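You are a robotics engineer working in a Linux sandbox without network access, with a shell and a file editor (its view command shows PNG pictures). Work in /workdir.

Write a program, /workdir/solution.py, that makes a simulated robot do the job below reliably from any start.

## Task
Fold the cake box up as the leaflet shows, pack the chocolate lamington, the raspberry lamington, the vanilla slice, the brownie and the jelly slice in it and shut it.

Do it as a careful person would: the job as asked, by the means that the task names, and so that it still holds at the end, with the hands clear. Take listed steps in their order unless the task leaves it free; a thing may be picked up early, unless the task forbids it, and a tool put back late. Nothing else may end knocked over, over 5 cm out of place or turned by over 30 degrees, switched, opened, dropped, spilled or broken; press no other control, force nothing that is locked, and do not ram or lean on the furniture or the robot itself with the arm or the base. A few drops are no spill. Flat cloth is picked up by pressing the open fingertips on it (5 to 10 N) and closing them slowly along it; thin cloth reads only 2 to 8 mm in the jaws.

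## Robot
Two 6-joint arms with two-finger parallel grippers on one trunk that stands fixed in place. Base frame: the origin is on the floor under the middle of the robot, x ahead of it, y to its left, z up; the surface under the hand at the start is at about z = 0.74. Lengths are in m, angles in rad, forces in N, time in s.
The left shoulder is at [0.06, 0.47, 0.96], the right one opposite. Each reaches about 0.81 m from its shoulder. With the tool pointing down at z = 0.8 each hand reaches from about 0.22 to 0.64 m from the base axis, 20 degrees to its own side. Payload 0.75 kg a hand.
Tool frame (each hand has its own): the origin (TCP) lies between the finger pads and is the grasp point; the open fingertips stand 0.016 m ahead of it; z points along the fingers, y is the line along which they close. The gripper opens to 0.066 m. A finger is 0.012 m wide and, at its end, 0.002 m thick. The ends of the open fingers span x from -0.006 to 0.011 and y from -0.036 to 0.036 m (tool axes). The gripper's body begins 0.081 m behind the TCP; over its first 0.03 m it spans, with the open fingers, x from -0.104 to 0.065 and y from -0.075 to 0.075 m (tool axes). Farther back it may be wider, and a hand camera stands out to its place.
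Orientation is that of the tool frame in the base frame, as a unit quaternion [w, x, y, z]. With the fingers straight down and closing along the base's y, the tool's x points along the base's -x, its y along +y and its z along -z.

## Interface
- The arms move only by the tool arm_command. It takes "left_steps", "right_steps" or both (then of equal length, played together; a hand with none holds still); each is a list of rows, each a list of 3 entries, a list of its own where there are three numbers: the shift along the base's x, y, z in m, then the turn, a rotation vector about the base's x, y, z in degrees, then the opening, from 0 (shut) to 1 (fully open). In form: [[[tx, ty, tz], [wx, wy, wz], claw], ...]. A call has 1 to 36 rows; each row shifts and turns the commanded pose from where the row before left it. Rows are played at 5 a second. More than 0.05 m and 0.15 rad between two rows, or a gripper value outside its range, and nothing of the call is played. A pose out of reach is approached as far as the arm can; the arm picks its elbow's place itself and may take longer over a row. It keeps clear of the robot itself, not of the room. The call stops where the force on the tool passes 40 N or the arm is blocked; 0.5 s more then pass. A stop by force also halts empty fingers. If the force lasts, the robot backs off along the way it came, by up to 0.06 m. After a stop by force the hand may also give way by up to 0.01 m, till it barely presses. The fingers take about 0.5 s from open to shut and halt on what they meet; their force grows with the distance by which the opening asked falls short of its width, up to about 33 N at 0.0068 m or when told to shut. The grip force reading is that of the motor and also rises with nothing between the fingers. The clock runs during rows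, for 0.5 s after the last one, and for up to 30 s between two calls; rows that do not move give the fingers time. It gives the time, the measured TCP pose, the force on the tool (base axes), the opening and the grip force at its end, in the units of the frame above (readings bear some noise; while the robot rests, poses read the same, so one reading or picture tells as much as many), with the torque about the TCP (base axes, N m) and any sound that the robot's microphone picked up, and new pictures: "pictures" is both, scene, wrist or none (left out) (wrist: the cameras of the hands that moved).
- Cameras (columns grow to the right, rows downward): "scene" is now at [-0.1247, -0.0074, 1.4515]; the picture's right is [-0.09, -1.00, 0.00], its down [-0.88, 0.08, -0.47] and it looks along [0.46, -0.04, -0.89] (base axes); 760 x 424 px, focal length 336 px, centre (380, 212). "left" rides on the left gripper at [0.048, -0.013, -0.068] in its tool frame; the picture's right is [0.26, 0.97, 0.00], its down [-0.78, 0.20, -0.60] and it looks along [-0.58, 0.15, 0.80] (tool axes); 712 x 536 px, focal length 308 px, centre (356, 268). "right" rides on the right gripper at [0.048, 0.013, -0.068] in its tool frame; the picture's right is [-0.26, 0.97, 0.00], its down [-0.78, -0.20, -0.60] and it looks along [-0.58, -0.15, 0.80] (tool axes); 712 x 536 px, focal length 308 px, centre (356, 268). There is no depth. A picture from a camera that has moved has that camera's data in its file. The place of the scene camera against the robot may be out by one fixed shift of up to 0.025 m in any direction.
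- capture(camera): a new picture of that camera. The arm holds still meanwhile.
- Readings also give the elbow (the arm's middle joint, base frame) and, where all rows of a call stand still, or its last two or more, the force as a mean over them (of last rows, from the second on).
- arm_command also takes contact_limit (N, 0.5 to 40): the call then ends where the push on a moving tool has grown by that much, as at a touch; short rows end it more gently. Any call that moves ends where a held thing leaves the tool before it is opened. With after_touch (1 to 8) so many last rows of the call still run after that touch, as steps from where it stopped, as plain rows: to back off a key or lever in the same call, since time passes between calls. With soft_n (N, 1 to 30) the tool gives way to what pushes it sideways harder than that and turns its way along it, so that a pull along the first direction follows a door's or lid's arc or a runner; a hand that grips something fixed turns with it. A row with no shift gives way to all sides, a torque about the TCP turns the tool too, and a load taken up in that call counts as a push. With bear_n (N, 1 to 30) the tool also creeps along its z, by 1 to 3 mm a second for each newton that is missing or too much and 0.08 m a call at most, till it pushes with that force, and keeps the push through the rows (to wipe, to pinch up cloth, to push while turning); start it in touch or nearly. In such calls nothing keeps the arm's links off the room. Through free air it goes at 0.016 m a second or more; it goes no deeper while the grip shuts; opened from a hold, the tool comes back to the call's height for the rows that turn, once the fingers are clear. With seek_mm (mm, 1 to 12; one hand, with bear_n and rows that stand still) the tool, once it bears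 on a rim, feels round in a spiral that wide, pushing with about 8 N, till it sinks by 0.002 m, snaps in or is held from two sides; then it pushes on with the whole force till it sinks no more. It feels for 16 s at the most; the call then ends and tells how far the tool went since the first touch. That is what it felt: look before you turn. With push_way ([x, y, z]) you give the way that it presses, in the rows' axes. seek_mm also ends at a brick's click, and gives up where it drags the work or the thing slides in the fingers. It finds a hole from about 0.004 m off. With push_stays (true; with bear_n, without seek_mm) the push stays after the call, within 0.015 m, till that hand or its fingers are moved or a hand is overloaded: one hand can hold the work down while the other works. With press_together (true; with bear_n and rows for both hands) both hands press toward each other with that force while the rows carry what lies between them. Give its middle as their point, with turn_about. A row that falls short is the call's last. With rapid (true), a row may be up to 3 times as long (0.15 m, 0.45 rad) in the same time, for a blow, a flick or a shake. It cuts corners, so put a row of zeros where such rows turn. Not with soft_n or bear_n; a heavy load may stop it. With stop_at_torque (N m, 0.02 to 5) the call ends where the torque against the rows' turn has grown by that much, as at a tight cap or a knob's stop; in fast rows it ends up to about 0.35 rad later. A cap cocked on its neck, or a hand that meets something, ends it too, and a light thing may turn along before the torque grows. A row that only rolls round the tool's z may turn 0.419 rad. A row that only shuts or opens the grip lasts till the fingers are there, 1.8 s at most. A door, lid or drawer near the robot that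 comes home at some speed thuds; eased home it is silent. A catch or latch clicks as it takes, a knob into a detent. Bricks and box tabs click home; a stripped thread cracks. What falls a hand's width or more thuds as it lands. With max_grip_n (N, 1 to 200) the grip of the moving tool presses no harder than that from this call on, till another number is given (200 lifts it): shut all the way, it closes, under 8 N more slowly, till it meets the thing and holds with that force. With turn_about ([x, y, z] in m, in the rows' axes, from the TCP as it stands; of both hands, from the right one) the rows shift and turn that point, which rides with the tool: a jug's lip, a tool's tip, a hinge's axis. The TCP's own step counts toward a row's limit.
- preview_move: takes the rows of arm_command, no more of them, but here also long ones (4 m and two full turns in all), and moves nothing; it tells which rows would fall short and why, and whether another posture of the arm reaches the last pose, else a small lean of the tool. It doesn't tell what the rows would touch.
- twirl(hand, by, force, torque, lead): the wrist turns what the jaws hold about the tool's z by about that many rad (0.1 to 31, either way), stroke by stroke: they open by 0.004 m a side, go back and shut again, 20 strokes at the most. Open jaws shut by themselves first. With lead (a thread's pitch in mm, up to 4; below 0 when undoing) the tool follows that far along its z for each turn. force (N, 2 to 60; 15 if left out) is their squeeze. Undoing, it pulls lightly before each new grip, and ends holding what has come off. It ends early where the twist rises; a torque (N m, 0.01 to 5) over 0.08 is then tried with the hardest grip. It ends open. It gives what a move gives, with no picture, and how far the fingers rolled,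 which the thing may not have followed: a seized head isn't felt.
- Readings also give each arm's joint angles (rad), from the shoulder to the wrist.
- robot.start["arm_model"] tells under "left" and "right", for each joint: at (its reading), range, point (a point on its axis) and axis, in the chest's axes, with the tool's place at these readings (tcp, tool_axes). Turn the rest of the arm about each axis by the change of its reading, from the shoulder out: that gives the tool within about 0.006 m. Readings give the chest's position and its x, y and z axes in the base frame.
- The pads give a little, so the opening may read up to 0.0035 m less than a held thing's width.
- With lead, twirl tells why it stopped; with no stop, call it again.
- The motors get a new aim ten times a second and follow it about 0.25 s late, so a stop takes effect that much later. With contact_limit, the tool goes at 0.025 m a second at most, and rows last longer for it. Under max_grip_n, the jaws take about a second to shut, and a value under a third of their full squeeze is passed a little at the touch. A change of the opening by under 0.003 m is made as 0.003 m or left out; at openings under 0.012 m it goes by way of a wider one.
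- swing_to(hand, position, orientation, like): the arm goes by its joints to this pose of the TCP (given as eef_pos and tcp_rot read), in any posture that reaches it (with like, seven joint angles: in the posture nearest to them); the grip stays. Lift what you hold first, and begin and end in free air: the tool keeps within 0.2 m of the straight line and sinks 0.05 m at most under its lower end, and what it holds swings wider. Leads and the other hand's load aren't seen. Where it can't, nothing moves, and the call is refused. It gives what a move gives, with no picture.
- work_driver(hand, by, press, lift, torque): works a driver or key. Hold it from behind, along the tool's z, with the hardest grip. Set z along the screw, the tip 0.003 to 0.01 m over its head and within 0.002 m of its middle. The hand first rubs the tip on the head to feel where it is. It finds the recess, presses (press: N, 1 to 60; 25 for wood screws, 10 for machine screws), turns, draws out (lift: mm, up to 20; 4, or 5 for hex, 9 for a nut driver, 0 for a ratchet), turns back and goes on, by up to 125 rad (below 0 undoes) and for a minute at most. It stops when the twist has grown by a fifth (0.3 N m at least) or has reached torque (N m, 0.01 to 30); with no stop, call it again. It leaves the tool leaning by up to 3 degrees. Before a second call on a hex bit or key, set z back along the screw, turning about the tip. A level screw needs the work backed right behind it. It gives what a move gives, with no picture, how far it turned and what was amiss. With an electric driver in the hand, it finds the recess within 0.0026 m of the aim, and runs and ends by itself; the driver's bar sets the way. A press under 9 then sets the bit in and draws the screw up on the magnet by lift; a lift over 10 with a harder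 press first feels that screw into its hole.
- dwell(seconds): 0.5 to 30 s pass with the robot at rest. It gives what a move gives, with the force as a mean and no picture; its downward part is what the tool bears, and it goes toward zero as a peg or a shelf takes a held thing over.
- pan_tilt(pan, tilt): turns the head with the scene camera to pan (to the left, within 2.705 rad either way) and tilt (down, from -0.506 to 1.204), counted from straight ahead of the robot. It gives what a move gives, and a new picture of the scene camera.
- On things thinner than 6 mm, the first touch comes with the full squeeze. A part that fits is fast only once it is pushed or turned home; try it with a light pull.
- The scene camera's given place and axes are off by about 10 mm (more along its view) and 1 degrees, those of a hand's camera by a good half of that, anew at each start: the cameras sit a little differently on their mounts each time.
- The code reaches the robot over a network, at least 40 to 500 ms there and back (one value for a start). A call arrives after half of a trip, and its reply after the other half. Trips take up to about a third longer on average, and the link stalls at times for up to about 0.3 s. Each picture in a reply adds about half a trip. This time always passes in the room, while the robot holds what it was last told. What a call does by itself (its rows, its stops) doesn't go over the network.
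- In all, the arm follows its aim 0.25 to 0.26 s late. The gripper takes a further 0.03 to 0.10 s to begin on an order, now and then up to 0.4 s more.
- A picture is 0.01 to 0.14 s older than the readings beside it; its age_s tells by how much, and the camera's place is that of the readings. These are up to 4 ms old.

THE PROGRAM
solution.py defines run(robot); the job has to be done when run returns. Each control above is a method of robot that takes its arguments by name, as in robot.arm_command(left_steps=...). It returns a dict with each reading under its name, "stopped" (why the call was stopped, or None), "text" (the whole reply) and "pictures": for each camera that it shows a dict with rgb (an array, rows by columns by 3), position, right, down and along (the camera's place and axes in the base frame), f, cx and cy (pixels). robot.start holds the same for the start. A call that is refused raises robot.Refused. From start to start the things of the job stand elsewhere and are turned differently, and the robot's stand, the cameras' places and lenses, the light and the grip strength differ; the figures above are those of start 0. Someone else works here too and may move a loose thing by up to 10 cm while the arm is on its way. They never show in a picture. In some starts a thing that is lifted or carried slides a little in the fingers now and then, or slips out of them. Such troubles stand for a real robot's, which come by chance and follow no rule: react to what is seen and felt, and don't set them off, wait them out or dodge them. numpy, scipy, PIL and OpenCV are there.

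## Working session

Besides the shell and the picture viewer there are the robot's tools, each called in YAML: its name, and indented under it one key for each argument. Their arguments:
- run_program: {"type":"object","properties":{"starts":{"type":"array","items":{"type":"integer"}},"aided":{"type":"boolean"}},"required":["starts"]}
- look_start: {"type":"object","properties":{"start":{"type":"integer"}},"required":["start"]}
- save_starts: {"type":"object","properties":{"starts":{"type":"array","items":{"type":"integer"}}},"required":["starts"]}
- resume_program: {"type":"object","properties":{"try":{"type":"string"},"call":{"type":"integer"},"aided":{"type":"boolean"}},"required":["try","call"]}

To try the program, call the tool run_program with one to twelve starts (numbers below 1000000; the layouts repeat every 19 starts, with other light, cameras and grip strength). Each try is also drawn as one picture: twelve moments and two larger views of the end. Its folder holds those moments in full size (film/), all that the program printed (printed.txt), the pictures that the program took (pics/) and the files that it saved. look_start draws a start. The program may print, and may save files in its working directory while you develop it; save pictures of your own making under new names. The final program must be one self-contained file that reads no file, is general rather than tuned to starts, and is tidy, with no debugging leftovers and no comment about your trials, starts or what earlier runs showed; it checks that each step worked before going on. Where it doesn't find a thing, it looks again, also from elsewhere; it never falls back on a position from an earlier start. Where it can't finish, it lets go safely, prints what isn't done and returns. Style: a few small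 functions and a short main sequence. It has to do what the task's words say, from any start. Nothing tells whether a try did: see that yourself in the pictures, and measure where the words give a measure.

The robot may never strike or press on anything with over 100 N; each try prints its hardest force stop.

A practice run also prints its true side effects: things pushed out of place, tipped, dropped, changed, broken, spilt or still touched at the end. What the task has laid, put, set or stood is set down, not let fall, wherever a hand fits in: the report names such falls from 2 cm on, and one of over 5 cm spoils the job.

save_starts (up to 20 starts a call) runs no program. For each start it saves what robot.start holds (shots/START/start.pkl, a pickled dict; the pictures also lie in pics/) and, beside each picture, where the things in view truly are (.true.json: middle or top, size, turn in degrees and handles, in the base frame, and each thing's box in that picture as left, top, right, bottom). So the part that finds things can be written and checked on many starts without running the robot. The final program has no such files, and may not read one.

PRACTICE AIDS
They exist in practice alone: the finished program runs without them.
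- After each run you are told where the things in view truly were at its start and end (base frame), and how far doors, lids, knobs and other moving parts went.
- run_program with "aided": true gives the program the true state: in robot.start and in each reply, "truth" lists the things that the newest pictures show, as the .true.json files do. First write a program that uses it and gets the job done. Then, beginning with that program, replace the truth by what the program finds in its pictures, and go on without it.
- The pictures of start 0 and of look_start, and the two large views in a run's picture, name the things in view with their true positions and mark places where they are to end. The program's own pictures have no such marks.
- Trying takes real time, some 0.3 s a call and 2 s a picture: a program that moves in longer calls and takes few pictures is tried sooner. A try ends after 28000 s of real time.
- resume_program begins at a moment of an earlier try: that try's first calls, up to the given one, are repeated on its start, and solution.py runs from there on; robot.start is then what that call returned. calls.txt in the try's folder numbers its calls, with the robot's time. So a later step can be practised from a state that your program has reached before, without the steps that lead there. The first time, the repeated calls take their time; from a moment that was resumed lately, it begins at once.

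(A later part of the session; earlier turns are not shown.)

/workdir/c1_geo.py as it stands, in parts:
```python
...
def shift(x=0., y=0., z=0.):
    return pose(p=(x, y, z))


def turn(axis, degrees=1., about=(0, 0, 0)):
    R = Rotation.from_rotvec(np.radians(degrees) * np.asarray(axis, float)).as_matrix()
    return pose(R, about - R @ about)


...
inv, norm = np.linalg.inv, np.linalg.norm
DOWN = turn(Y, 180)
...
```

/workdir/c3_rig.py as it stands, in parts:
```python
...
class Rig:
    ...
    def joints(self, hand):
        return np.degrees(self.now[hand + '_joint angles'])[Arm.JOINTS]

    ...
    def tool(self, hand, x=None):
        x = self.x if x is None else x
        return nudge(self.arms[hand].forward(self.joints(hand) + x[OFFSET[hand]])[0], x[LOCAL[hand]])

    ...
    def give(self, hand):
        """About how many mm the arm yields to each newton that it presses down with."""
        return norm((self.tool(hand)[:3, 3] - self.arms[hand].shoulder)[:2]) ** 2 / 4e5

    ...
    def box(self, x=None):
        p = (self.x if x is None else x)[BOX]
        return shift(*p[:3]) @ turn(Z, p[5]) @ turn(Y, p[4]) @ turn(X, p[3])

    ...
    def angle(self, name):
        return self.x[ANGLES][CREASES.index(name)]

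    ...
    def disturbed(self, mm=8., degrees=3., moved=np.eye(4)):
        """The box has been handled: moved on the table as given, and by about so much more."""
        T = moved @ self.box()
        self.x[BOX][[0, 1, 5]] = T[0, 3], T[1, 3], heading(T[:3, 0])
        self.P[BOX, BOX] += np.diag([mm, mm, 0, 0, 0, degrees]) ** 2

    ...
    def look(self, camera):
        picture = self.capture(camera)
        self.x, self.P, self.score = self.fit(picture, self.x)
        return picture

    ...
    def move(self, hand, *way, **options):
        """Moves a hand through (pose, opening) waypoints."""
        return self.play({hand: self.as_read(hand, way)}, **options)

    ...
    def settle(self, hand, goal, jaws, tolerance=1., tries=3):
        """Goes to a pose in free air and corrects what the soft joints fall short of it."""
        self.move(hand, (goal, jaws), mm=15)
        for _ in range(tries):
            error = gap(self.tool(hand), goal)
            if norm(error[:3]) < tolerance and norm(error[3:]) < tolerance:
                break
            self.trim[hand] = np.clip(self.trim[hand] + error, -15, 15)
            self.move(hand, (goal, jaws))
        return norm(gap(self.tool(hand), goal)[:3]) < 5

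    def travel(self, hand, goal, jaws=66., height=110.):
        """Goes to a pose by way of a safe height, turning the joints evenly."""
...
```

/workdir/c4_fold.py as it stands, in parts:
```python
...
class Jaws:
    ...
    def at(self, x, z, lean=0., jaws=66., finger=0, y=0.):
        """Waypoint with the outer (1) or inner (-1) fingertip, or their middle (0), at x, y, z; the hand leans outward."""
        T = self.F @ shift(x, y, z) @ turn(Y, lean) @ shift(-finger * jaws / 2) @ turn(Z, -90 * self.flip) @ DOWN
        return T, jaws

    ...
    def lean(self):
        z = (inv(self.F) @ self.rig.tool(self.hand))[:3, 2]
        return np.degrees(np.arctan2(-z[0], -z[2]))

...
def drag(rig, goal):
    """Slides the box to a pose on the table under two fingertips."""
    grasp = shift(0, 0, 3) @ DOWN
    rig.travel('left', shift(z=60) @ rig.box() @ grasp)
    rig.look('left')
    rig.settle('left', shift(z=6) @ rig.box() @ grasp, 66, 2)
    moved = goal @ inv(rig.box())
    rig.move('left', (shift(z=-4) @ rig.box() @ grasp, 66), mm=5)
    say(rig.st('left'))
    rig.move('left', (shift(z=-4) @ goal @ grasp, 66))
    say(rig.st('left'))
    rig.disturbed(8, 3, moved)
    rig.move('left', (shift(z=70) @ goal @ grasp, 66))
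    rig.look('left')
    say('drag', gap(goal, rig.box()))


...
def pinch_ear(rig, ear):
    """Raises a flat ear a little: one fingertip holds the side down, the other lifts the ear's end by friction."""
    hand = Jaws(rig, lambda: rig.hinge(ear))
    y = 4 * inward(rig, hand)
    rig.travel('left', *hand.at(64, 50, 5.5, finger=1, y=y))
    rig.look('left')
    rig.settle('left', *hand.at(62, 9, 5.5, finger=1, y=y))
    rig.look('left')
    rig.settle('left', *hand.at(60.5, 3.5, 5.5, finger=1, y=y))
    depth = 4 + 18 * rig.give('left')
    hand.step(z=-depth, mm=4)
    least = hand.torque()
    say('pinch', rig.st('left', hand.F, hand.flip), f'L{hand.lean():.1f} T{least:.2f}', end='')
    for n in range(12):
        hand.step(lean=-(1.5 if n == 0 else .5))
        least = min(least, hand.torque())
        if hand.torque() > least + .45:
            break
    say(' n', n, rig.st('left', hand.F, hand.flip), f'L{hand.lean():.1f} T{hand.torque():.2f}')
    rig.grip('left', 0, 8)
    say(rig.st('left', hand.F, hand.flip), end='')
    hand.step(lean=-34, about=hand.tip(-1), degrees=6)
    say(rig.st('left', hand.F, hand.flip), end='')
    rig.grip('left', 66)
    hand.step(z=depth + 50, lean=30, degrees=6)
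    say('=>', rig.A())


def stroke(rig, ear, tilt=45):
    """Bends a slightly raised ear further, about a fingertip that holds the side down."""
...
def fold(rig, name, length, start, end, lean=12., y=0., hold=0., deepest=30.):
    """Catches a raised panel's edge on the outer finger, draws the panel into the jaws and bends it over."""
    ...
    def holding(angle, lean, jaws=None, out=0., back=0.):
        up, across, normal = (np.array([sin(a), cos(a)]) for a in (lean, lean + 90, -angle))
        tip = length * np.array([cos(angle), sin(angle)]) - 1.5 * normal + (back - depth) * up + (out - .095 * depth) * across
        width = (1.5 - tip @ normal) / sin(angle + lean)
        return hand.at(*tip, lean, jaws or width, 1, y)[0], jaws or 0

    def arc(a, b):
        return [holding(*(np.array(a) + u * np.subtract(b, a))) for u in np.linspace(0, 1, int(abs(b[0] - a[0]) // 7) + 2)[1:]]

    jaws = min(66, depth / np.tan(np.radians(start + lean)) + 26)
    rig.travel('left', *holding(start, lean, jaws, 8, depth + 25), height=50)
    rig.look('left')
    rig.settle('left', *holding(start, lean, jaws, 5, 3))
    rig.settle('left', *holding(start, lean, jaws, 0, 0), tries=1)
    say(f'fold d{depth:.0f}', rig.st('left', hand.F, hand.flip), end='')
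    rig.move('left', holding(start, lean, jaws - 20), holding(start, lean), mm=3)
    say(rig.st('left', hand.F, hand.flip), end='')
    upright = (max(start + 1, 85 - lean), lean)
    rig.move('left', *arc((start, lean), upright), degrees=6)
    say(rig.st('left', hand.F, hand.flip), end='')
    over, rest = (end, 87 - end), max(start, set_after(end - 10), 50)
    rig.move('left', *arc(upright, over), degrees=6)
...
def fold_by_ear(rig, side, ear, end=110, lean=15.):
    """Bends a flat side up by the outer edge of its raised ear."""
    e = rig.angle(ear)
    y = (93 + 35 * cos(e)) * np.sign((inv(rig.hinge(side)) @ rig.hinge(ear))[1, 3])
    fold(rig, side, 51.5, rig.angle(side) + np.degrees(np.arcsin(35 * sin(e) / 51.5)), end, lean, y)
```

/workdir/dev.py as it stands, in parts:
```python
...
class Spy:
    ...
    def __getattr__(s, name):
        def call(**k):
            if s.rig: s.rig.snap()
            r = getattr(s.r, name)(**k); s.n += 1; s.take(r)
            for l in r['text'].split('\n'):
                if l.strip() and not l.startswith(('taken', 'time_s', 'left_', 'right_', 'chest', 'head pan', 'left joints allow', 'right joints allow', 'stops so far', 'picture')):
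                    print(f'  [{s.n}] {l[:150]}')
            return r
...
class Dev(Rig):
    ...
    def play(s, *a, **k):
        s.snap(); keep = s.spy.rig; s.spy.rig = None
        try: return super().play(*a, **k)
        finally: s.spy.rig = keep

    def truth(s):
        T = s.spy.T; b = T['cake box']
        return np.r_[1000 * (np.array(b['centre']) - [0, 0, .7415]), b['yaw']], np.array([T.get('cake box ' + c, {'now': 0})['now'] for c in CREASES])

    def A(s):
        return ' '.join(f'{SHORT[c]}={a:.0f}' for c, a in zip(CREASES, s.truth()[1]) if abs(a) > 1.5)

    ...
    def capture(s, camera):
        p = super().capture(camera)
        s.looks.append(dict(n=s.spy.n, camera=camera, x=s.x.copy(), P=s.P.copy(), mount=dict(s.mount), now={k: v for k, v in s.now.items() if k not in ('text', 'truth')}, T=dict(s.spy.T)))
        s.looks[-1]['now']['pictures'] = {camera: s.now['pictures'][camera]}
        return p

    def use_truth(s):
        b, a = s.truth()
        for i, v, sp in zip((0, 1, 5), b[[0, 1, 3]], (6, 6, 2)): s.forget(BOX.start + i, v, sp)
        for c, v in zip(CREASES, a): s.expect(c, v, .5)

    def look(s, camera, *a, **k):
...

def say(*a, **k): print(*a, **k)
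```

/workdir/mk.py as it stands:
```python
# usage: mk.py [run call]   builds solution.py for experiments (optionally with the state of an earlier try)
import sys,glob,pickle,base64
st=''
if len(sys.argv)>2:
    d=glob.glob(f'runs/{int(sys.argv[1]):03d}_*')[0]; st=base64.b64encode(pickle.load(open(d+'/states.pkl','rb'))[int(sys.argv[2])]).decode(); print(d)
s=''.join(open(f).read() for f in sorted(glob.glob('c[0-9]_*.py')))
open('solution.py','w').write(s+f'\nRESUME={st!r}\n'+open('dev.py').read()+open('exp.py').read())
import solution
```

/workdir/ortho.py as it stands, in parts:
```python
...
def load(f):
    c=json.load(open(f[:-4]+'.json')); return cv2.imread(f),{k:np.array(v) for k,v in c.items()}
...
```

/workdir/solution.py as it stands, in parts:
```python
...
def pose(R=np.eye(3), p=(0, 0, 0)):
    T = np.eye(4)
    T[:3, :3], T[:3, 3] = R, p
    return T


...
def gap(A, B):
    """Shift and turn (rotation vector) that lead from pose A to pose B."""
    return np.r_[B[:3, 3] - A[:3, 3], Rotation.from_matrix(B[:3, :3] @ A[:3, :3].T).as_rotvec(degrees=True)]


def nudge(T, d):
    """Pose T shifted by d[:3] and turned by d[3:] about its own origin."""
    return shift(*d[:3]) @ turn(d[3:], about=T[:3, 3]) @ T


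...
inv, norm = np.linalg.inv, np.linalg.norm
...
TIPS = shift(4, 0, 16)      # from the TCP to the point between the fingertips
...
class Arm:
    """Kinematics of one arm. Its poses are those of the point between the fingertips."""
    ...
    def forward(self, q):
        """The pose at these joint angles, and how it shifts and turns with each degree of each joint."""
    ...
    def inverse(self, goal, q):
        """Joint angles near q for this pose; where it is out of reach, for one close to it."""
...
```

run_program:
  starts: [10]
  aided: true

```text
start 10: the program ran to its end; ended at 219 s after 122 calls; force stops 1, the hardest at 40 N; side effects: none; picture: runs/032_start10/film.png
truly, at the start (base frame, m): cake box middle [0.409, 0.338, 0.741], turned 4.0 degrees; chocolate lamington middle [0.464, -0.157, 0.764], turned 58.0 degrees; cake box inside top [0.409, 0.34, 0.743], turned 4.0 degrees; raspberry lamington middle [0.505, -0.091, 0.764], turned 58.0 degrees; vanilla slice middle [0.392, -0.112, 0.763], turned 58.0 degrees; brownie middle [0.432, -0.047, 0.762], turned 58.0 degrees; jelly slice middle [0.327, -0.046, 0.763], turned 58.0 degrees; cake box front wall middle [0.418, 0.215, 0.741], turned to -0.0 degrees (shut 90.0, open 0.0); cake box wall top middle [0.42, 0.185, 0.741], turned to -0.0 degrees (shut 90.0, open 0.0); cake box left front ear middle [0.3, 0.207, 0.741], turned to -0.0 degrees (shut 90.0, open 0.0); cake box inner wall middle [0.423, 0.156, 0.741], turned to -0.0 degrees (shut 90.0, open 0.0); cake box left side middle [0.291, 0.329, 0.741], turned to 0.0 degrees (shut 90.0, open 0.0); cake box right front ear middle [0.536, 0.225, 0.741], turned to -0.0 degrees (shut 90.0, open 0.0);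 cake box right side middle [0.526, 0.347, 0.741], turned to 0.0 degrees (shut 90.0, open 0.0); cake board middle [0.412, -0.08, 0.745], turned 58.0 degrees; cake box back wall middle [0.399, 0.461, 0.741], turned to -0.0 degrees (shut 90.0, open 0.0)
truly, at the end (base frame, m): cake box middle [0.347, 0.317, 0.742], turned -4.0 degrees; chocolate lamington middle [0.464, -0.157, 0.764], turned 58.0 degrees; cake box inside top [0.348, 0.319, 0.743], turned -4.0 degrees; raspberry lamington middle [0.505, -0.091, 0.764], turned 58.0 degrees; vanilla slice middle [0.392, -0.112, 0.763], turned 58.0 degrees; brownie middle [0.432, -0.047, 0.762], turned 58.0 degrees; jelly slice middle [0.327, -0.046, 0.763], turned 58.0 degrees; cake box left front ear middle [0.221, 0.204, 0.742], turned to 0.0 degrees (shut 90.0, open 0.0); cake box wall top middle [0.336, 0.165, 0.742], turned to 0.0 degrees (shut 90.0, open 0.0); cake box front wall middle [0.339, 0.195, 0.742], turned to 0.0 degrees (shut 90.0, open 0.0); cake box inner wall middle [0.334, 0.135, 0.742], turned to 0.0 degrees (shut 90.0, open 0.0); cake box left side middle [0.23, 0.326, 0.742], turned to -0.0 degrees (shut 90.0, open 0.0); cake box right front ear middle [0.456, 0.187, 0.744], turned to 5.8 degrees (shut 90.0, open 0.0); cake box left back ear middle [0.238, 0.448, 0.742], turned to 0.0 degrees (shut 90.0, open 0.0); cake box right side middle [0.465, 0.309, 0.742], turned to 0.0 degrees (shut 90.0, open 0.0); cake box back wall middle [0.356, 0.44, 0.742], turned to -0.0 degrees (shut 90.0, open 0.0)
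truly, parts that move: cake box front wall turns from 90 (shut) to 0 (open) degrees: -0 at the start, -0 to 0.1 on the way, 0 at the end; cake box wall top turns from 90 (shut) to 0 (open) degrees: -0 at the start, -0 to -0 on the way, 0 at the end; cake box left front ear turns from 90 (shut) to 0 (open) degrees: -0 at the start, -0 to -0 on the way, 0 at the end; cake box inner wall turns from 90 (shut) to 0 (open) degrees: -0 at the start, -0 to -0 on the way, 0 at the end; cake box left side turns from 90 (shut) to 0 (open) degrees: 0 at the start, 0 to 0 on the way, -0 at the end; cake box right front ear turns from 90 (shut) to 0 (open) degrees: -0 at the start, -0 to 8.4 on the way, 5.8 at the end; cake box right side turns from 90 (shut) to 0 (open) degrees: 0 at the start, -0.2 to 0 on the way, 0 at the end; cake box back wall turns from 90 (shut) to 0 (open) degrees: -0 at the start, -0 to -0 on the way, -0 at the end
the arm would meet the robot's body; short by 0.007 m and 0.017 rad)
  [89] left hand out of reach, approached as far as the arm can: row 1 (row 1: the arm would meet the robot's body; short by 0.007 m and 0.017 rad)
  [90] left hand out of reach, approached as far as the arm can: row 1 (row 1: the arm would meet the robot's body; short by 0.003 m and 0.0 rad)
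pinch  [90](61,3,6 w66 g0 F-0,0,2 b-1,1,-1 y0 RFE=6) L5.5 T0.09 n 11  [102](60,0,5 w66 g0 F5,3,-1 b-1,1,-1 y0 RFE=6) L-0.9 T0.21
 [103](26,-1,5 w0 g25 F3,1,-2 b-1,1,-1 y0 RFE=6)  [104] left hand out of reach, approached as far as the arm can: row 4 (row 4: the arm would meet the robot's body; short by 0.001 m and 0.052 rad)
 [104](28,-2,5 w0 g26 F3,2,-3 b-1,1,-1 y0 RFE=6)=> RFE=6
  [108] left hand out of reach, approached as far as the arm can: row 6 (row 6: the arm would meet the robot's body; short by 0.003 m and 0.105 rad)
  [110] left hand out of reach, approached as far as the arm can: row 4 (row 4: the arm would meet the robot's body; short by 0.004 m and 0.07 rad)
  [111] left hand out of reach, approached as far as the arm can: row 1 (row 1: the arm would meet the robot's body; short by 0.004 m and 0.07 rad)
  [112] left hand out of reach, approached as far as the arm can: row 1 (row 1: the arm would meet the robot's body; short by 0.004 m and 0.07 rad)
  [113] left hand out of reach, approached as far as the arm can: row 1 (row 1: the arm would meet the robot's body; short by 0.005 m and 0.07 rad)
  [114] left hand out of reach, approached as far as the arm can: row 1 (row 1: the arm would meet the robot's body; short by 0.004 m and 0.07 rad)
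  [115] left hand out of reach, approached as far as the arm can: row 1 (row 1: the arm would meet the robot's body; short by 0.004 m and 0.07 rad)
fold d-0  [115](39,138,53 w25 g0 F-3,3,1 b1,10,0 y-1 RFE=6)  [116] left hand out of reach, approached as far as the arm can: row 1 (row 1: the arm would meet the robot's body; short by 0.003 m and 0.052 rad)
 [116](39,138,53 w25 g0 F-3,2,-1 b1,10,0 y-1 RFE=6)  [117] left hand out of reach, approached as far as the arm can: row 1 (row 1: the arm would meet the robot's body; short by 0.006 m and 0.105 rad)
 [117](33,128,56 w0 g26 F-1,2,-1 b1,10,0 y-1 RFE=6) [118](-15,124,51 w0 g26 F3,-3,1 b1,10,0 y-1 RFE=6)  [119] left hand out of reach, approached as far as the arm can: row 8 (row 8: the arm would meet the robot's body; short by 0.005 m and 0.07 rad)
 [119](23,129,47 w0 g26 F-0,2,0 b1,10,0 y-1 RFE=6)=> RFE=6
```

```bash
cd /workdir; head -30 runs/032_start10/printed.txt | cut -c1-420
```

```text
 [8](1,0,3 w66 g0 F-7,4,14 b-1,1,-1 y-0 )
 [9](-53,-33,3 w66 g0 F7,1,11 b-52,-30,-1 y-3 )
drag [10.3  3.2  0.   0.   0.  -0.6]
pinch  [23](61,-3,-1 w66 g0 F-3,-4,10 b-0,3,0 y-1 ) L5.3 T-0.15 n 3  [27](62,-2,-2 w66 g0 F2,1,13 b-0,3,0 y-1 ) L2.3 T0.64
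 [28](60,-2,-2 w62 g7 F-3,-6,10 b-0,3,0 y-1 ) [29](41,1,25 w41 g0 F0,2,5 b1,1,0 y-1 RFE=8)=> RFE=6
stroke  [38](63,-3,0 w66 g0 F-7,-9,16 b-5,13,0 y0 ) [39](53,1,1 w50 g7 F-2,-2,17 b-2,8,0 y0 ) [40](33,-1,22 w27 g0 F0,-0,3 b2,1,0 y-1 )=> RFE=6
fold d3  [52](56,-126,2 w34 g0 F6,-1,14 b-2,10,0 y0 RFE=6) [53](45,-128,5 w0 g26 F-1,3,12 b-6,11,0 y-1 ) [54](8,-130,27 w0 g26 F9,-6,-3 b-14,11,0 y-2 RFE=6) [55](-24,-131,29 w0 g26 F3,-5,-3 b-14,11,0 y-2 RFE=6)  [56] left hand out of reach, approached as far as the arm can: row 9 (row 9: joint 2 at its end (1 is at the shoulder); short by 0.003 m and 0.035 rad)
 [56](20,-134,33 w0 g26 F-10,6,1 b-14,11,0 y-2 RFE=6)=> RFE=6
fold d-1  [65](58,0,0 w24 g3 F13,-3,7 b-13,10,0 y-2 RFE=6) [66](44,-0,1 w0 g26 F3,-0,6 b-11,9,0 y-2 RFE=6) [67](8,1,39 w0 g26 F7,-2,-3 b-16,9,0 y-3 RFE=6) [68](-45,-2,35 w0 g26 F1,-2,3 b-16,9,0 y-3 RFE=6) [70](2,0,50 w0 g26 F-6,2,1 b-16,9,0 y-3 RFE=6)=> RFE=6
 [77](3,-2,9 w65 g0 F-10,7,33 b-15,14,-1 y-4 RFE=6)
  [78] stopped in row 4 (left hand): the force on the tool passed its limit at 40 N (the readings are from after the stop); the commanded pose is now the mea
 [78](11,-6,9 w66 g0 F1,0,3 b-7,9,-1 y-4 RFE=6)
drag [-66.3   6.2  -0.   -0.    0.   -1.3]
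  [86] left hand out of reach, approached as far as the arm can: row 1 (row 1: the arm would meet the robot's body; short by 0.004 m and 0.0 rad)
  [87] left hand out of reach, approached as far as the arm can: row 1 (row 1: the arm would meet the robot's body; short by 0.009 m and 0.017 rad)
  [88] left hand out of reach, approached as far as the arm can: row 1 (row 1: the arm would meet the robot's body; short by 0.007 m and 0.017 rad)
  [89] left hand out of reach, approached as far as the arm can: row 1 (row 1: the arm would meet the robot's body; short by 0.007 m and 0.017 rad)
  [90] left hand out of reach, approached as far as the arm can: row 1 (row 1: the arm would meet the robot's body; short by 0.003 m and 0.0 rad)
pinch  [90](61,3,6 w66 g0 F-0,0,2 b-1,1,-1 y0 RFE=6) L5.5 T0.09 n 11  [102](60,0,5 w66 g0 F5,3,-1 b-1,1,-1 y0 RFE=6) L-0.9 T0.21
 [103](26,-1,5 w0 g25 F3,1,-2 b-1,1,-1 y0 RFE=6)  [104] left hand out of reach, approached as far as the arm can: row 4 (row 4: the arm would meet the robot's body; short by 0.001 m and 0.052 rad)
 [104](28,-2,5 w0 g26 F3,2,-3 b-1,1,-1 y0 RFE=6)=> RFE=6
  [108] left hand out of reach, approached as far as the arm can: row 6 (row 6: the arm would meet the robot's body; short by 0.003 m and 0.105 rad)
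  [110] left hand out of reach, approached as far as the arm can: row 4 (row 4: the arm would meet the robot's body; short by 0.004 m and 0.07 rad)
  [111] left hand out of reach, approached as far as the arm can: row 1 (row 1: the arm would meet the robot's body; short by 0.004 m and 0.07 rad)
  [112] left hand out of reach, approached as far as the arm can: row 1 (row 1: the arm would meet the robot's body; short by 0.004 m and 0.07 rad)
  [113] left hand out of reach, approached as far as the arm can: row 1 (row 1: the arm would meet the robot's body; short by 0.005 m and 0.07 rad)
  [114] left hand out of reach, approached as far as the arm can: row 1 (row 1: the arm would meet the robot's body; short by 0.004 m and 0.07 rad)
  [115] left hand out of reach, approached as far as the arm can: row 1 (row 1: the arm would meet the robot's body; short by 0.004 m and 0.07 rad)
fold d-0  [115](39,138,53 w25 g0 F-3,3,1 b1,10,0 y-1 RFE=6)  [116] left hand out of reach, approached as far as the arm can: row 1 (row 1: the arm would meet the robot's body; short by 0.003 m and 0.052 rad)
 [116](39,138,53 w25 g0 F-3,2,-1 b1,10,0 y-1 RFE=6)  [117] left hand out of reach, approached as far as the arm can: row 1 (row 1: the arm would meet the robot's body; short by 0.006 m and 0.105 rad)
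```

```bash
cd /workdir; cat > t4.py <<'E'
import pickle,glob,numpy as np,sys
from solution import *
np.set_printoptions(precision=2)
S=pickle.load(open(glob.glob(f'runs/{sys.argv[1]}*')[0]+'/states.pkl','rb')); q0=None
h=sys.argv[4] if len(sys.argv)>4 else 'left'
for n in range(int(sys.argv[2]),int(sys.argv[3])):
    if n not in S: continue
    s=pickle.loads(S[n]); now=s['now']; arm=Arm(now,h); q=np.degrees(now[h+'_joint angles'])[Arm.JOINTS]
    T,J=arm.forward(q); aim=s['state']['aim'][h]; qa=arm.inverse(aim,q); goal=nudge(aim,-s['state']['trim'][h])
    print(n,'moved',np.zeros(6) if q0 is None else (q-q0).round(1),'cmd-q',(qa-q).round(1),'err',gap(T,goal).round(1)); q0=q
E
python3 t4.py 032 12 24;python3 t4.py 032 31 39
```

```text
12 moved [0. 0. 0. 0. 0. 0.] cmd-q [ 0.3  1.  -1.2 -0.1  0.6  0.3] err [ 0.2 -3.3 -0.   0.3  0.2 -0.1]
13 moved [0. 0. 0. 0. 0. 0.] cmd-q [ 0.3  1.  -1.2 -0.1  0.6  0.3] err [ 0.2 -3.3 -0.   0.3  0.2 -0.1]
14 moved [-0.6  4.2  0.6 -0.1 -4.7 -0.1] cmd-q [-0.1  1.1 -1.4  0.   1.   0.2] err [ 0.   0.1  0.1  0.  -0.   0. ]
15 moved [-0.2  0.9 -0.8  0.   1.   0.1] cmd-q [-0.   1.  -2.1  0.1  1.4  0.2] err [-0.  0. -0.  0. -0.  0.]
16 moved [ 0.   0.1 -0.9  0.   0.7  0.1] cmd-q [ 0.1  0.8 -1.9  0.1  1.   0.2] err [-0. -0. -0. -0.  0. -0.]
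17 moved [ 0.   0.  -0.1  0.1 -0.2  0. ] cmd-q [ 0.2  0.6 -1.5  0.   0.8  0.1] err [-1.   0.   0.5  0.  -0.1 -0.2]
18 moved [0. 0. 0. 0. 0. 0.] cmd-q [ 0.2  0.6 -1.5  0.   0.8  0.1] err [-1.   0.   0.5  0.  -0.1 -0.2]
19 moved [ 0.   0.1  0.   0.  -0.7  0. ] cmd-q [-0.   1.2 -1.6  0.1  1.1 -0.2] err [0. 0. 0. 0. 0. 0.]
20 moved [ 0.   0.7  0.1  0.   0.1 -0.5] cmd-q [-0.1  0.9 -1.5  0.   1.2  0. ] err [ 0. -0. -0.  0. -0. -0.]
21 moved [0.  0.1 0.  0.  0.4 0. ] cmd-q [-0.1  0.5 -1.3  0.   0.8  0.2] err [-0. -0. -0. -0. -0. -0.]
22 moved [ 0.   0.   0.2  0.  -0.2  0.3] cmd-q [-0.2  0.1 -1.4 -0.   0.6  0.1] err [ 2.2 -0.9  3.7 -0.3 -0.5 -0.1]
23 moved [ 0.   0.1  0.  -0.1 -1.1 -0.1] cmd-q [-0.2  1.6 -1.4  0.   0.1  0.3] err [ -1.    1.2 -10.3   0.2   0.4   0.1]
31 moved [0. 0. 0. 0. 0. 0.] cmd-q [ 0.1  0.4 -1.3 -0.3  0.8  0.1] err [ 2.9 -2.3  1.2  0.1 -0.2 -0.2]
32 moved [ 1.9  4.2 -1.1 -3.1 -0.9  2.8] cmd-q [ 0.1  0.7 -1.3 -0.2  0.2  0.1] err [ 3.8 -3.1 -2.3 -0.  -0.4 -0.1]
33 moved [0. 0. 0. 0. 0. 0.] cmd-q [ 0.1  0.7 -1.3 -0.2  0.2  0.1] err [ 3.8 -3.1 -2.3 -0.  -0.4 -0.1]
34 moved [ 0.2  2.7  1.9 -0.2 -5.2  0.6] cmd-q [ 0.2  0.7 -0.8  0.1  0.3  0.1] err [-0.3  0.  -0.1 -0.   0.   0. ]
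35 moved [ 0.2  0.9  0.   0.  -0.2  0.2] cmd-q [ 0.1  0.9 -1.7  0.2  0.7 -0.1] err [-0.1  0.  -0.  -0.   0.   0. ]
36 moved [ 0.   0.1 -0.9  0.2  0.1 -0.5] cmd-q [ 0.1  0.8 -1.7  0.   0.9  0.2] err [-0.  0.  0.  0. -0.  0.]
37 moved [ 0.   0.   0.  -0.1  0.2  0.5] cmd-q [ 0.1  0.8 -1.7 -0.   0.9  0. ] err [ 0.1  0.3  0.2  0.  -0.  -0.2]
38 moved [ 0.   0.5 -0.2 -0.1 -0.5  0.4] cmd-q [ 0.1  1.9 -1.6  0.1 -0.  -0.3] err [ -1.3   0.8 -10.    0.1   0.3  -0.5]
```

```bash
cd /workdir; python3 - <<'E'
s=open('c3_rig.py').read()
s=s.replace("""            error = gap(self.tool(hand), goal)
            if norm""","""            error = gap(self.tool(hand), goal)
            say(error, end='', level=2)
            if norm""")
s=s.replace("""        return norm(gap(self.tool(hand), goal)[:3]) < 5""","""        say(gap(self.tool(hand), goal), level=2)
        return norm(gap(self.tool(hand), goal)[:3]) < 5""")
s=s.replace("""        picture = self.capture(camera)
        self.x, self.P, self.score""","""        picture = self.capture(camera)
        self.disturbed(1, .3)
        self.x, self.P, self.score""")
open('c3_rig.py','w').write(s)
s=open('dev.py').read()
s=s.replace("def say(*a, **k): print(*a, **k)","LEVEL = 1\ndef say(*a, level=1, **k):\n    if level <= LEVEL: print(*a, **k)")
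s=s.replace("""            b, a = s.truth()
            if abs(b[:2]""","""            b, a = s.truth(); s.disturbed(1, .3)
            if abs(b[:2]""")
s=s.replace("print(f'  [{s.n}] {l[:150]}')","print(f'  [{s.n}] ' + l.replace('hand out of reach, approached as far as the arm can', 'OOR')[:120])")
open('dev.py','w').write(s)
s=open('c4_fold.py').read()
s=s.replace("    say('=>', rig.A())","    rig.disturbed()\n    say('=>', rig.A())")
s=s.replace("""    rig.look('left')
    rig.settle('left', *hand.at(-4, 6, 2, finger=-1, y=y))
""","""    rig.look('left')
    rig.settle('left', *hand.at(-4, 20, 2, finger=-1, y=y))
    rig.look('left')
    rig.settle('left', *hand.at(-4, 6, 2, finger=-1, y=y))
""")
s=s.replace("""    rig.settle('left', *holding(start, lean, jaws, 5, 3))
""","""    rig.settle('left', *holding(start, lean, jaws, 6, depth + 8))
    rig.settle('left', *holding(start, lean, jaws, 5, 2), tries=1)
""")
s=s.replace("depth = 4 + 18 * rig.give('left')","depth = 5 + 20 * rig.give('left')")
s=s.replace("""    rig.move('left', (shift(z=-4) @ rig.box() @ grasp, 66), mm=5)""","""    down = shift(z=-2 - 8 * rig.give('left'))
    rig.move('left', (down @ rig.box() @ grasp, 66), mm=5)""").replace("rig.move('left', (shift(z=-4) @ goal @ grasp, 66))","rig.move('left', (down @ goal @ grasp, 66))")
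open('c4_fold.py','w').write(s)
E
cat > exp.py <<'E'

def trial(rig):
    global LEVEL; LEVEL=2
    rig.use_truth()
    rig.travel('left',rig.box()@shift(-40,-40,110)@turn(Z,-60)@DOWN); rig.look('left')
    drag(rig,shift(335,305))
    pinch_ear(rig,'right front ear')
    stroke(rig,'right front ear'); rig.look('left')
    if rig.angle('right front ear')<10: return
    fold_by_ear(rig,'right side','right front ear'); rig.look('left')
    if rig.angle('right side')<10: return
    fold(rig,'right side',53,rig.angle('right side'),140,hold=20); rig.look('left')
E
python3 mk.py
```

```text
(no output)
```

run_program:
  starts: [10]
  aided: true

```text
start 10: the program ran to its end; ended at 105 s after 65 calls; force stops 0; side effects: slice box right front ear is still touched; picture: runs/033_start10/film.png
truly, at the start (base frame, m): cake box middle [0.409, 0.338, 0.741], turned 4.0 degrees; chocolate lamington middle [0.464, -0.157, 0.764], turned 58.0 degrees; cake box inside top [0.409, 0.34, 0.743], turned 4.0 degrees; raspberry lamington middle [0.505, -0.091, 0.764], turned 58.0 degrees; vanilla slice middle [0.392, -0.112, 0.763], turned 58.0 degrees; brownie middle [0.432, -0.047, 0.762], turned 58.0 degrees; jelly slice middle [0.327, -0.046, 0.763], turned 58.0 degrees; cake box front wall middle [0.418, 0.215, 0.741], turned to -0.0 degrees (shut 90.0, open 0.0); cake box wall top middle [0.42, 0.185, 0.741], turned to -0.0 degrees (shut 90.0, open 0.0); cake box left front ear middle [0.3, 0.207, 0.741], turned to -0.0 degrees (shut 90.0, open 0.0); cake box inner wall middle [0.423, 0.156, 0.741], turned to -0.0 degrees (shut 90.0, open 0.0); cake box left side middle [0.291, 0.329, 0.741], turned to 0.0 degrees (shut 90.0, open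 0.0); cake box right front ear middle [0.536, 0.225, 0.741], turned to -0.0 degrees (shut 90.0, open 0.0); cake box right side middle [0.526, 0.347, 0.741], turned to 0.0 degrees (shut 90.0, open 0.0); cake board middle [0.412, -0.08, 0.745], turned 58.0 degrees; cake box back wall middle [0.399, 0.461, 0.741], turned to -0.0 degrees (shut 90.0, open 0.0)
truly, at the end (base frame, m): cake box middle [0.35, 0.315, 0.825], turned 1.0 degrees; chocolate lamington middle [0.464, -0.157, 0.764], turned 58.0 degrees; cake box inside top [0.351, 0.316, 0.826], turned 1.0 degrees; raspberry lamington middle [0.505, -0.091, 0.764], turned 58.0 degrees; vanilla slice middle [0.392, -0.112, 0.763], turned 58.0 degrees; brownie middle [0.432, -0.047, 0.762], turned 58.0 degrees; jelly slice middle [0.327, -0.046, 0.763], turned 58.0 degrees; cake box right front ear middle [0.469, 0.198, 0.796], turned to 17.1 degrees (shut 90.0, open 0.0); cake box front wall middle [0.36, 0.192, 0.838], turned to 0.2 degrees (shut 90.0, open 0.0); cake box wall top middle [0.362, 0.163, 0.842], turned to -0.0 degrees (shut 90.0, open 0.0); cake box right side middle [0.457, 0.317, 0.775], turned to 5.9 degrees (shut 90.0, open 0.0); cake box inner wall middle [0.365, 0.134, 0.845], turned to -0.0 degrees (shut 90.0, open 0.0); cake box left front ear middle [0.254, 0.191, 0.891], turned to 0.2 degrees (shut 90.0, open 0.0); leaflet middle [0.722, 0.198, 0.873], turned -86.0 degrees; cake box right back ear middle [0.448, 0.439, 0.763], turned to 0.5 degrees (shut 90.0, open 0.0); cake box left side middle [0.245, 0.312, 0.878], turned to 1.3 degrees (shut 90.0, open 0.0)
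truly, parts that move: cake box front wall turns from 90 (shut) to 0 (open) degrees: -0 at the start, -0 to 0.2 on the way, 0.2 at the end; cake box wall top turns from 90 (shut) to 0 (open) degrees: -0 at the start, -0 to -0 on the way, -0 at the end; cake box left front ear turns from 90 (shut) to 0 (open) degrees: -0 at the start, -0 to 0.2 on the way, 0.2 at the end; cake box inner wall turns from 90 (shut) to 0 (open) degrees: -0 at the start, -0 to -0 on the way, -0 at the end; cake box left side turns from 90 (shut) to 0 (open) degrees: 0 at the start, 0 to 2 on the way, 1.3 at the end; cake box right front ear turns from 90 (shut) to 0 (open) degrees: -0 at the start, -0 to 58.6 on the way, 17.1 at the end; cake box right side turns from 90 (shut) to 0 (open) degrees: 0 at the start, -1.9 to 34.2 on the way, 5.9 at the end; cake box back wall turns from 90 (shut) to 0 (open) degrees: -0 at the start, -0 to -0 on the way, -0 at the end
[ 1.5 -0.7 -4.9  0.2  0.3 -0.1][ 2.2 -0.9  0.7  0.1  0.1 -0.2][-0.2 -0.   1.3  0.1  0.1  0.1][-0.2 -0.   1.3  0.1  0.1  0.1]
 [8](-0,1,3 w66 g0 F-8,4,19 b-1,1,-1 y0 )
 [9](-63,-24,3 w66 g0 F8,1,12 b-60,-23,-1 y-4 )
drag [11.1  2.3  0.   0.   0.  -0.8]
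[ 4.  -2.8  3.2 -0.  -0.1  0.2][-0.7  0.6  0.3  0.2  0.2  0.2][-0.7  0.6  0.3  0.2  0.2  0.2]
[-1.6  2.6 -2.3  0.2  0.3  0.2][-1.4  0.2 -0.5  0.2  0.2  0. ][ 0.1 -0.8  1.2  0.1  0.1  0. ][ 0.1 -1.5  2.2  0.  -0.  -0. ]
pinch  [21](59,-4,-2 w65 g0 F-10,-12,22 b-0,4,0 y-0 ) L5.4 T-0.65 n 4  [26](60,-2,-2 w66 g0 F-2,-3,19 b-0,4,0 y-0 ) L2.4 T0.81
 [27](59,-1,-1 w64 g9 F-1,-3,18 b-0,3,0 y-0 ) [28](49,0,33 w57 g9 F-2,-3,13 b-0,2,0 y1 RFE=35)=> RFE=13
[ 1.3 -0.2 -2.1  0.3  0.3 -0. ][ 2.3 -2.8  3.   0.  -0.2 -0.1][-0.7 -1.2  0.7 -0.2 -0.2 -0.1][-0.8  0.1  1.5 -0.2  0.   0.3]
[-0.   0.7 -2.4 -0.2  0.1  0.5][-0.3  1.4 -0.3 -0.   0.2  0.2][-1.2  0.5  0.2  0.3  0.1 -0.3][-0.2 -0.2  0.9  0.2 -0.1 -0.3]
stroke  [42](62,-2,-0 w66 g1 F-3,-6,17 b-2,2,0 y1 RFE=13) [43](58,-1,-1 w61 g6 F-3,-6,17 b-1,1,0 y1 RFE=13) [44](42,1,41 w55 g10 F-3,-0,13 b-0,-1,0 y1 RFE=59)=> RFE=27
[-0.8 -2.6 -1.   0.5 -1.2 -0.7][ 1.   1.5  1.9 -0.1 -0.2  0.4][ 2.6 -0.7  4.9 -0.2 -0.5  0.2][ 3.2 -1.1  5.3 -0.3 -0.6  0.1]
[-2.2 -0.8 -4.7  0.1  0.5 -0.2][-0.1  0.7 -0.6  0.   0.3 -0.1]
[-4.7  0.  -0.2  0.2  0.6 -0.3][-2.9 -0.6 -0.1  0.3  0.5  0.2]
fold d16  [58](47,-124,-0 w50 g1 F10,-5,3 b-2,3,-1 y0 RFE=24) [59](45,-125,1 w46 g31 F-8,5,7 b-4,2,0 y-1 RFE=24) [60](26,-120,14 w46 g32 F8,-5,-4 b-21,7,10 y-1 RS=-2 RFE=20) [61](3,-120,33 w46 g31 F4,-4,-3 b-37,8,3 y-1 RS=34 LS=2 RFE=22) [62](35,-123,12 w46 g31 F-9,5,2 b-1,4,68 y-1 RS=6 RFE=20)  [64] left OOR: row 3 (row 3: joint 2 at its end (1 is at the shoulder); short by 0.015 m and 0.017 rad)
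=> RS=6 RFE=17
```

```bash
cd /workdir
cat > exp.py <<'E'

def trial(rig):
    np.set_printoptions(precision=2)
    for h,p,R in(('left',(450,200,60),DOWN),('left',(320,400,60),turn(Z,-90)@DOWN),('right',(400,120,120),turn(Z,60)@turn(Y,-45)@DOWN)):
        if h=='right': rig.travel('left',shift(350,480,150)@DOWN)
        rig.travel(h,shift(*p)@R); arm=rig.arms[h]; q0=rig.joints(h); c0=arm.inverse(rig.aim[h],q0); print(h,p,'q',q0,'c-q',c0-q0)
        for d in (2,2,1.6,1.2,.8,.4,0,-.4,-.4,0,.4,.8,1.2):
            rig.play({h:[(arm.forward(c0+d*np.array([1,-1,-1,1,1,1]))[0],66)]},mm=20); print(d,(rig.joints(h)-q0)*[1,-1,-1,1,1,1])
E
python3 mk.py
```

```text
(no output)
```

run_program:
  starts: [10]
  aided: true

```text
start 10: the program ran to its end; ended at 59 s after 43 calls; force stops 0; side effects: none; picture: runs/034_start10/film.png
truly, at the start (base frame, m): cake box middle [0.409, 0.338, 0.741], turned 4.0 degrees; chocolate lamington middle [0.464, -0.157, 0.764], turned 58.0 degrees; cake box inside top [0.409, 0.34, 0.743], turned 4.0 degrees; raspberry lamington middle [0.505, -0.091, 0.764], turned 58.0 degrees; vanilla slice middle [0.392, -0.112, 0.763], turned 58.0 degrees; brownie middle [0.432, -0.047, 0.762], turned 58.0 degrees; jelly slice middle [0.327, -0.046, 0.763], turned 58.0 degrees; cake box front wall middle [0.418, 0.215, 0.741], turned to -0.0 degrees (shut 90.0, open 0.0); cake box wall top middle [0.42, 0.185, 0.741], turned to -0.0 degrees (shut 90.0, open 0.0); cake box left front ear middle [0.3, 0.207, 0.741], turned to -0.0 degrees (shut 90.0, open 0.0); cake box inner wall middle [0.423, 0.156, 0.741], turned to -0.0 degrees (shut 90.0, open 0.0); cake box left side middle [0.291, 0.329, 0.741], turned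 to 0.0 degrees (shut 90.0, open 0.0); cake box right front ear middle [0.536, 0.225, 0.741], turned to -0.0 degrees (shut 90.0, open 0.0); cake box right side middle [0.526, 0.347, 0.741], turned to 0.0 degrees (shut 90.0, open 0.0); cake board middle [0.412, -0.08, 0.745], turned 58.0 degrees; cake box back wall middle [0.399, 0.461, 0.741], turned to -0.0 degrees (shut 90.0, open 0.0)
truly, at the end (base frame, m): cake box middle [0.409, 0.338, 0.741], turned 4.0 degrees; chocolate lamington middle [0.464, -0.157, 0.764], turned 58.0 degrees; cake box inside top [0.409, 0.34, 0.743], turned 4.0 degrees; raspberry lamington middle [0.505, -0.091, 0.764], turned 58.0 degrees; vanilla slice middle [0.392, -0.112, 0.763], turned 58.0 degrees; brownie middle [0.432, -0.047, 0.762], turned 58.0 degrees; jelly slice middle [0.327, -0.046, 0.763], turned 58.0 degrees; cake box inner wall middle [0.423, 0.156, 0.741], turned to -0.0 degrees (shut 90.0, open 0.0); cake box wall top middle [0.42, 0.185, 0.741], turned to -0.0 degrees (shut 90.0, open 0.0); cake box front wall middle [0.418, 0.215, 0.741], turned to -0.0 degrees (shut 90.0, open 0.0); cake box back wall middle [0.399, 0.461, 0.741], turned to -0.0 degrees (shut 90.0, open 0.0); cake box left back ear middle [0.282, 0.451, 0.741], turned to 0.0 degrees (shut 90.0, open 0.0); cake box left front ear middle [0.3, 0.207, 0.741], turned to -0.0 degrees (shut 90.0, open 0.0); cake box lid middle [0.39, 0.579, 0.741], turned to 0.0 degrees (shut 90.0, open 0.0); cake box left lid wing middle [0.282, 0.574, 0.741], turned to 0.0 degrees (shut 90.0, open 0.0); cake box right front ear middle [0.536, 0.225, 0.741], turned to -0.0 degrees (shut 90.0, open 0.0)
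truly, parts that move: cake box front wall turns from 90 (shut) to 0 (open) degrees: -0 at the start, -0 to -0 on the way, -0 at the end; cake box wall top turns from 90 (shut) to 0 (open) degrees: -0 at the start, -0 to -0 on the way, -0 at the end; cake box left front ear turns from 90 (shut) to 0 (open) degrees: -0 at the start, -0 to -0 on the way, -0 at the end; cake box inner wall turns from 90 (shut) to 0 (open) degrees: -0 at the start, -0 to -0 on the way, -0 at the end; cake box left side turns from 90 (shut) to 0 (open) degrees: 0 at the start, 0 to 0 on the way, 0 at the end; cake box right front ear turns from 90 (shut) to 0 (open) degrees: -0 at the start, -0 to -0 on the way, -0 at the end; cake box right side turns from 90 (shut) to 0 (open) degrees: 0 at the start, 0 to 0 on the way, 0 at the end; cake box back wall turns from 90 (shut) to 0 (open) degrees: -0 at the start, -0 to -0 on the way, -0 at the end
left (450, 200, 60) q [34.21 33.98 87.09  0.11 58.38 33.92] c-q [ 0.21  1.07 -0.89 -0.09  0.42  0.43]
2 [ 2.12 -0.    1.78  1.78  1.72  2.06]
2 [ 2.12 -0.    1.78  1.78  1.72  2.06]
1.6 [ 1.89 -0.    1.78  1.78  1.72  2.01]
1.2 [1.6  0.06 1.66 1.09 1.2  1.89]
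0.8 [1.09 0.06 1.49 0.97 1.09 1.38]
0.4 [ 0.57 -0.    0.57  0.86  0.34  0.57]
0 [ 0.4  -0.34  0.17  0.   -0.06  0.8 ]
-0.4 [ 0.   -0.63 -0.11 -0.4  -0.4   0.17]
-0.4 [ 0.   -0.63 -0.23 -0.4  -0.4   0.17]
0 [ 0.   -0.63 -0.23  0.   -0.4   0.  ]
0.4 [ 0.57 -0.63 -0.    0.17  0.23  0.86]
0.8 [ 0.8  -0.63  0.4   0.69  0.52  0.86]
1.2 [ 1.38 -0.63  0.92  0.69  1.03  1.78]
left (320, 400, 60) q [ 15.18   4.18 136.48   1.38  39.99 -75.92] c-q [ 0.72  1.08  0.59 -1.45 -2.3   1.83]
2 [1.6  0.69 1.49 2.01 1.49 1.32]
2 [1.6  0.8  1.49 2.12 1.6  1.32]
1.6 [1.6  0.86 1.49 1.83 1.6  1.43]
1.2 [1.2  0.86 1.2  1.03 1.09 1.2 ]
0.8 [0.8  0.69 0.97 1.03 0.69 0.63]
0.4 [ 0.23  0.06  0.69  0.8   0.4  -0.4 ]
0 [-0.29 -0.23  0.29  0.52  0.   -0.69]
-0.4 [-0.29 -0.63 -0.   -0.17 -0.17 -0.4 ]
-0.4 [-0.29 -0.63 -0.11 -0.17 -0.17 -0.4 ]
0 [-0.29 -0.63 -0.11 -0.17 -0.17 -0.4 ]
0.4 [ 0.11 -0.63  0.17  0.34  0.29 -0.06]
0.8 [ 0.52 -0.4   0.4   0.92  0.52  0.34]
1.2 [ 1.09 -0.11  0.57  1.03  0.63  1.2 ]
right (400, 120, 120) q [59.99 44.58 68.3   2.12 23.49 -1.78] c-q [ 0.1   0.34 -0.71 -2.27 -0.95  1.92]
2 [ 1.83 -0.11  1.78  2.29  1.2   1.6 ]
2 [ 1.83 -0.11  2.01  2.29  1.32  1.6 ]
1.6 [ 1.6  -0.    2.01  1.66  1.2   1.49]
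1.2 [ 1.09 -0.    1.78  1.66  0.8   0.4 ]
0.8 [ 0.63  0.06  1.6   1.78  0.52 -0.52]
0.4 [ 0.29  0.06  0.97  0.97  0.11 -0.52]
0 [-0.17 -0.11  0.8   0.86 -0.4  -1.32]
-0.4 [-0.57 -0.34 -0.    1.26 -0.92 -2.35]
-0.4 [-0.57 -0.4  -0.    1.38 -0.92 -2.35]
0 [-0.29 -0.52 -0.    0.29 -0.8  -0.52]
0.4 [ 0.   -0.52  0.29  1.2  -0.17 -0.92]
0.8 [ 0.4  -0.52  0.8   1.2   0.29 -0.11]
1.2 [ 0.8  -0.52  0.8   1.6   0.4   0.17]
```

```bash
cd /workdir; cat > t5.py <<'E'
import pickle,glob,numpy as np,sys
from solution import *
np.set_printoptions(precision=2)
S=pickle.load(open(glob.glob(f'runs/034*')[0]+'/states.pkl','rb'))
for n in list(range(1,15))+list(range(30,36)):
    h='left' if n<29 else 'right'
    s=pickle.loads(S[n]); now=s['now']; arm=Arm(now,h); q=np.degrees(now[h+'_joint angles'])[Arm.JOINTS]
    T=arm.forward(q)[0]@inv(TIPS); R=pose(Rotation.from_quat(np.roll(now[h+'_tcp_rot'],-1)).as_matrix(),1000*(np.array(now[h+'_eef_pos'])-.74*Z))
    print(n,gap(T,R),'aim-read',gap(R@TIPS,s['state']['aim'][h]),now[h+'_force'])
E
python3 t5.py
```

```text
1 [-0.27  0.13 -0.17  0.05 -0.01  0.06] aim-read [ 0.47 -2.11 -4.67  0.34  0.46  0.11] [0.2, -1.0, 2.8]
2 [-0.28  0.04 -0.29 -0.03  0.03  0.04] aim-read [ 4.85 -5.02 13.31 -0.88 -1.02  0.28] [0.7, -0.4, -4.5]
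3 [-0.18 -0.16  0.21 -0.03  0.03  0.04] aim-read [ 4.75 -4.82 12.81 -0.88 -1.02  0.28] [2.0, -0.9, -3.8]
4 [ 0.37  0.    0.71 -0.03 -0.08 -0.01] aim-read [ 4.28 -1.56  7.03 -0.35 -0.82 -0.02] [2.5, -2.1, -2.4]
5 [-0.37  0.38 -0.12  0.1   0.07 -0.08] aim-read [ 2.38  0.02  2.73 -0.17 -0.14  0.02] [3.4, -2.7, 0.0]
6 [-0.09  0.61 -0.33  0.1  -0.02 -0.02] aim-read [ 0.9   0.59 -1.47  0.23  0.09 -0.17] [-0.8, -0.2, 1.7]
7 [ 0.06 -0.21  0.32 -0.13 -0.01  0.08] aim-read [ 1.59  0.82 -2.65  0.75  0.1  -0.14] [2.1, -0.9, 1.7]
8 [ 0.26 -0.38  0.81 -0.01 -0.11 -0.11] aim-read [ 1.47  1.4  -3.57  0.34  0.46 -0.11] [-1.0, -0.1, 1.6]
9 [-0.41  0.06  0.26  0.03 -0.1  -0.13] aim-read [ 1.42  1.43 -4.46  0.39  0.6   0.14] [0.6, -0.8, 2.7]
10 [ 0.08 -0.14  0.47 -0.03  0.03 -0.13] aim-read [ 1.58  1.23 -4.18  0.39  0.37  0.13] [1.3, 0.1, 2.3]
11 [-0.05  0.24  0.37  0.02 -0.04 -0.06] aim-read [ 1.67 -3.18  1.01  0.11  0.11  0.23] [-0.6, 0.4, -0.2]
12 [ 0.05  0.23  0.25  0.03 -0.    0.03] aim-read [ 4.45 -4.34  5.21 -0.51 -0.48 -0.02] [-0.7, -0.7, -0.8]
13 [-0.31  0.31  0.25 -0.   -0.04  0.11] aim-read [ 4.63 -5.64  8.57 -0.57 -0.71  0.06] [-2.2, -0.1, -1.7]
14 [ 0.03  0.09  0.24 -0.01 -0.05 -0.  ] aim-read [ 4.87 -5.74 11.48 -1.09 -0.83  0.02] [-0.5, 0.2, -3.2]
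30 [-0.4   0.19 -0.55 -0.06 -0.11  0.1 ] aim-read [ 5.02  3.32  4.13  0.81 -1.19 -0.52] [-5.4, -7.6, 1.6]
31 [ 0.49 -0.11  0.4   0.01 -0.15 -0.01] aim-read [ 3.55  5.82 27.98  2.11 -1.84 -0.49] [0.6, 0.6, -4.0]
32 [ 0.57 -0.25  0.7   0.03 -0.02 -0.07] aim-read [ 3.16  5.29 26.27  1.98 -1.92 -0.44] [1.0, 0.0, -3.1]
33 [-1.14  0.38  0.04 -0.03  0.11  0.06] aim-read [ 5.66  2.41 18.56  1.5  -1.75 -0.61] [2.2, 5.2, -1.5]
34 [-0.75  0.38  0.44 -0.01  0.    0.08] aim-read [ 3.9   1.65 12.06  1.02 -1.27 -0.85] [2.4, 4.5, -0.5]
35 [-1.   -0.22 -0.69 -0.14  0.15  0.03] aim-read [ 3.55  1.01  6.31  0.58 -1.24 -0.9 ] [1.9, 3.4, 1.4]
```

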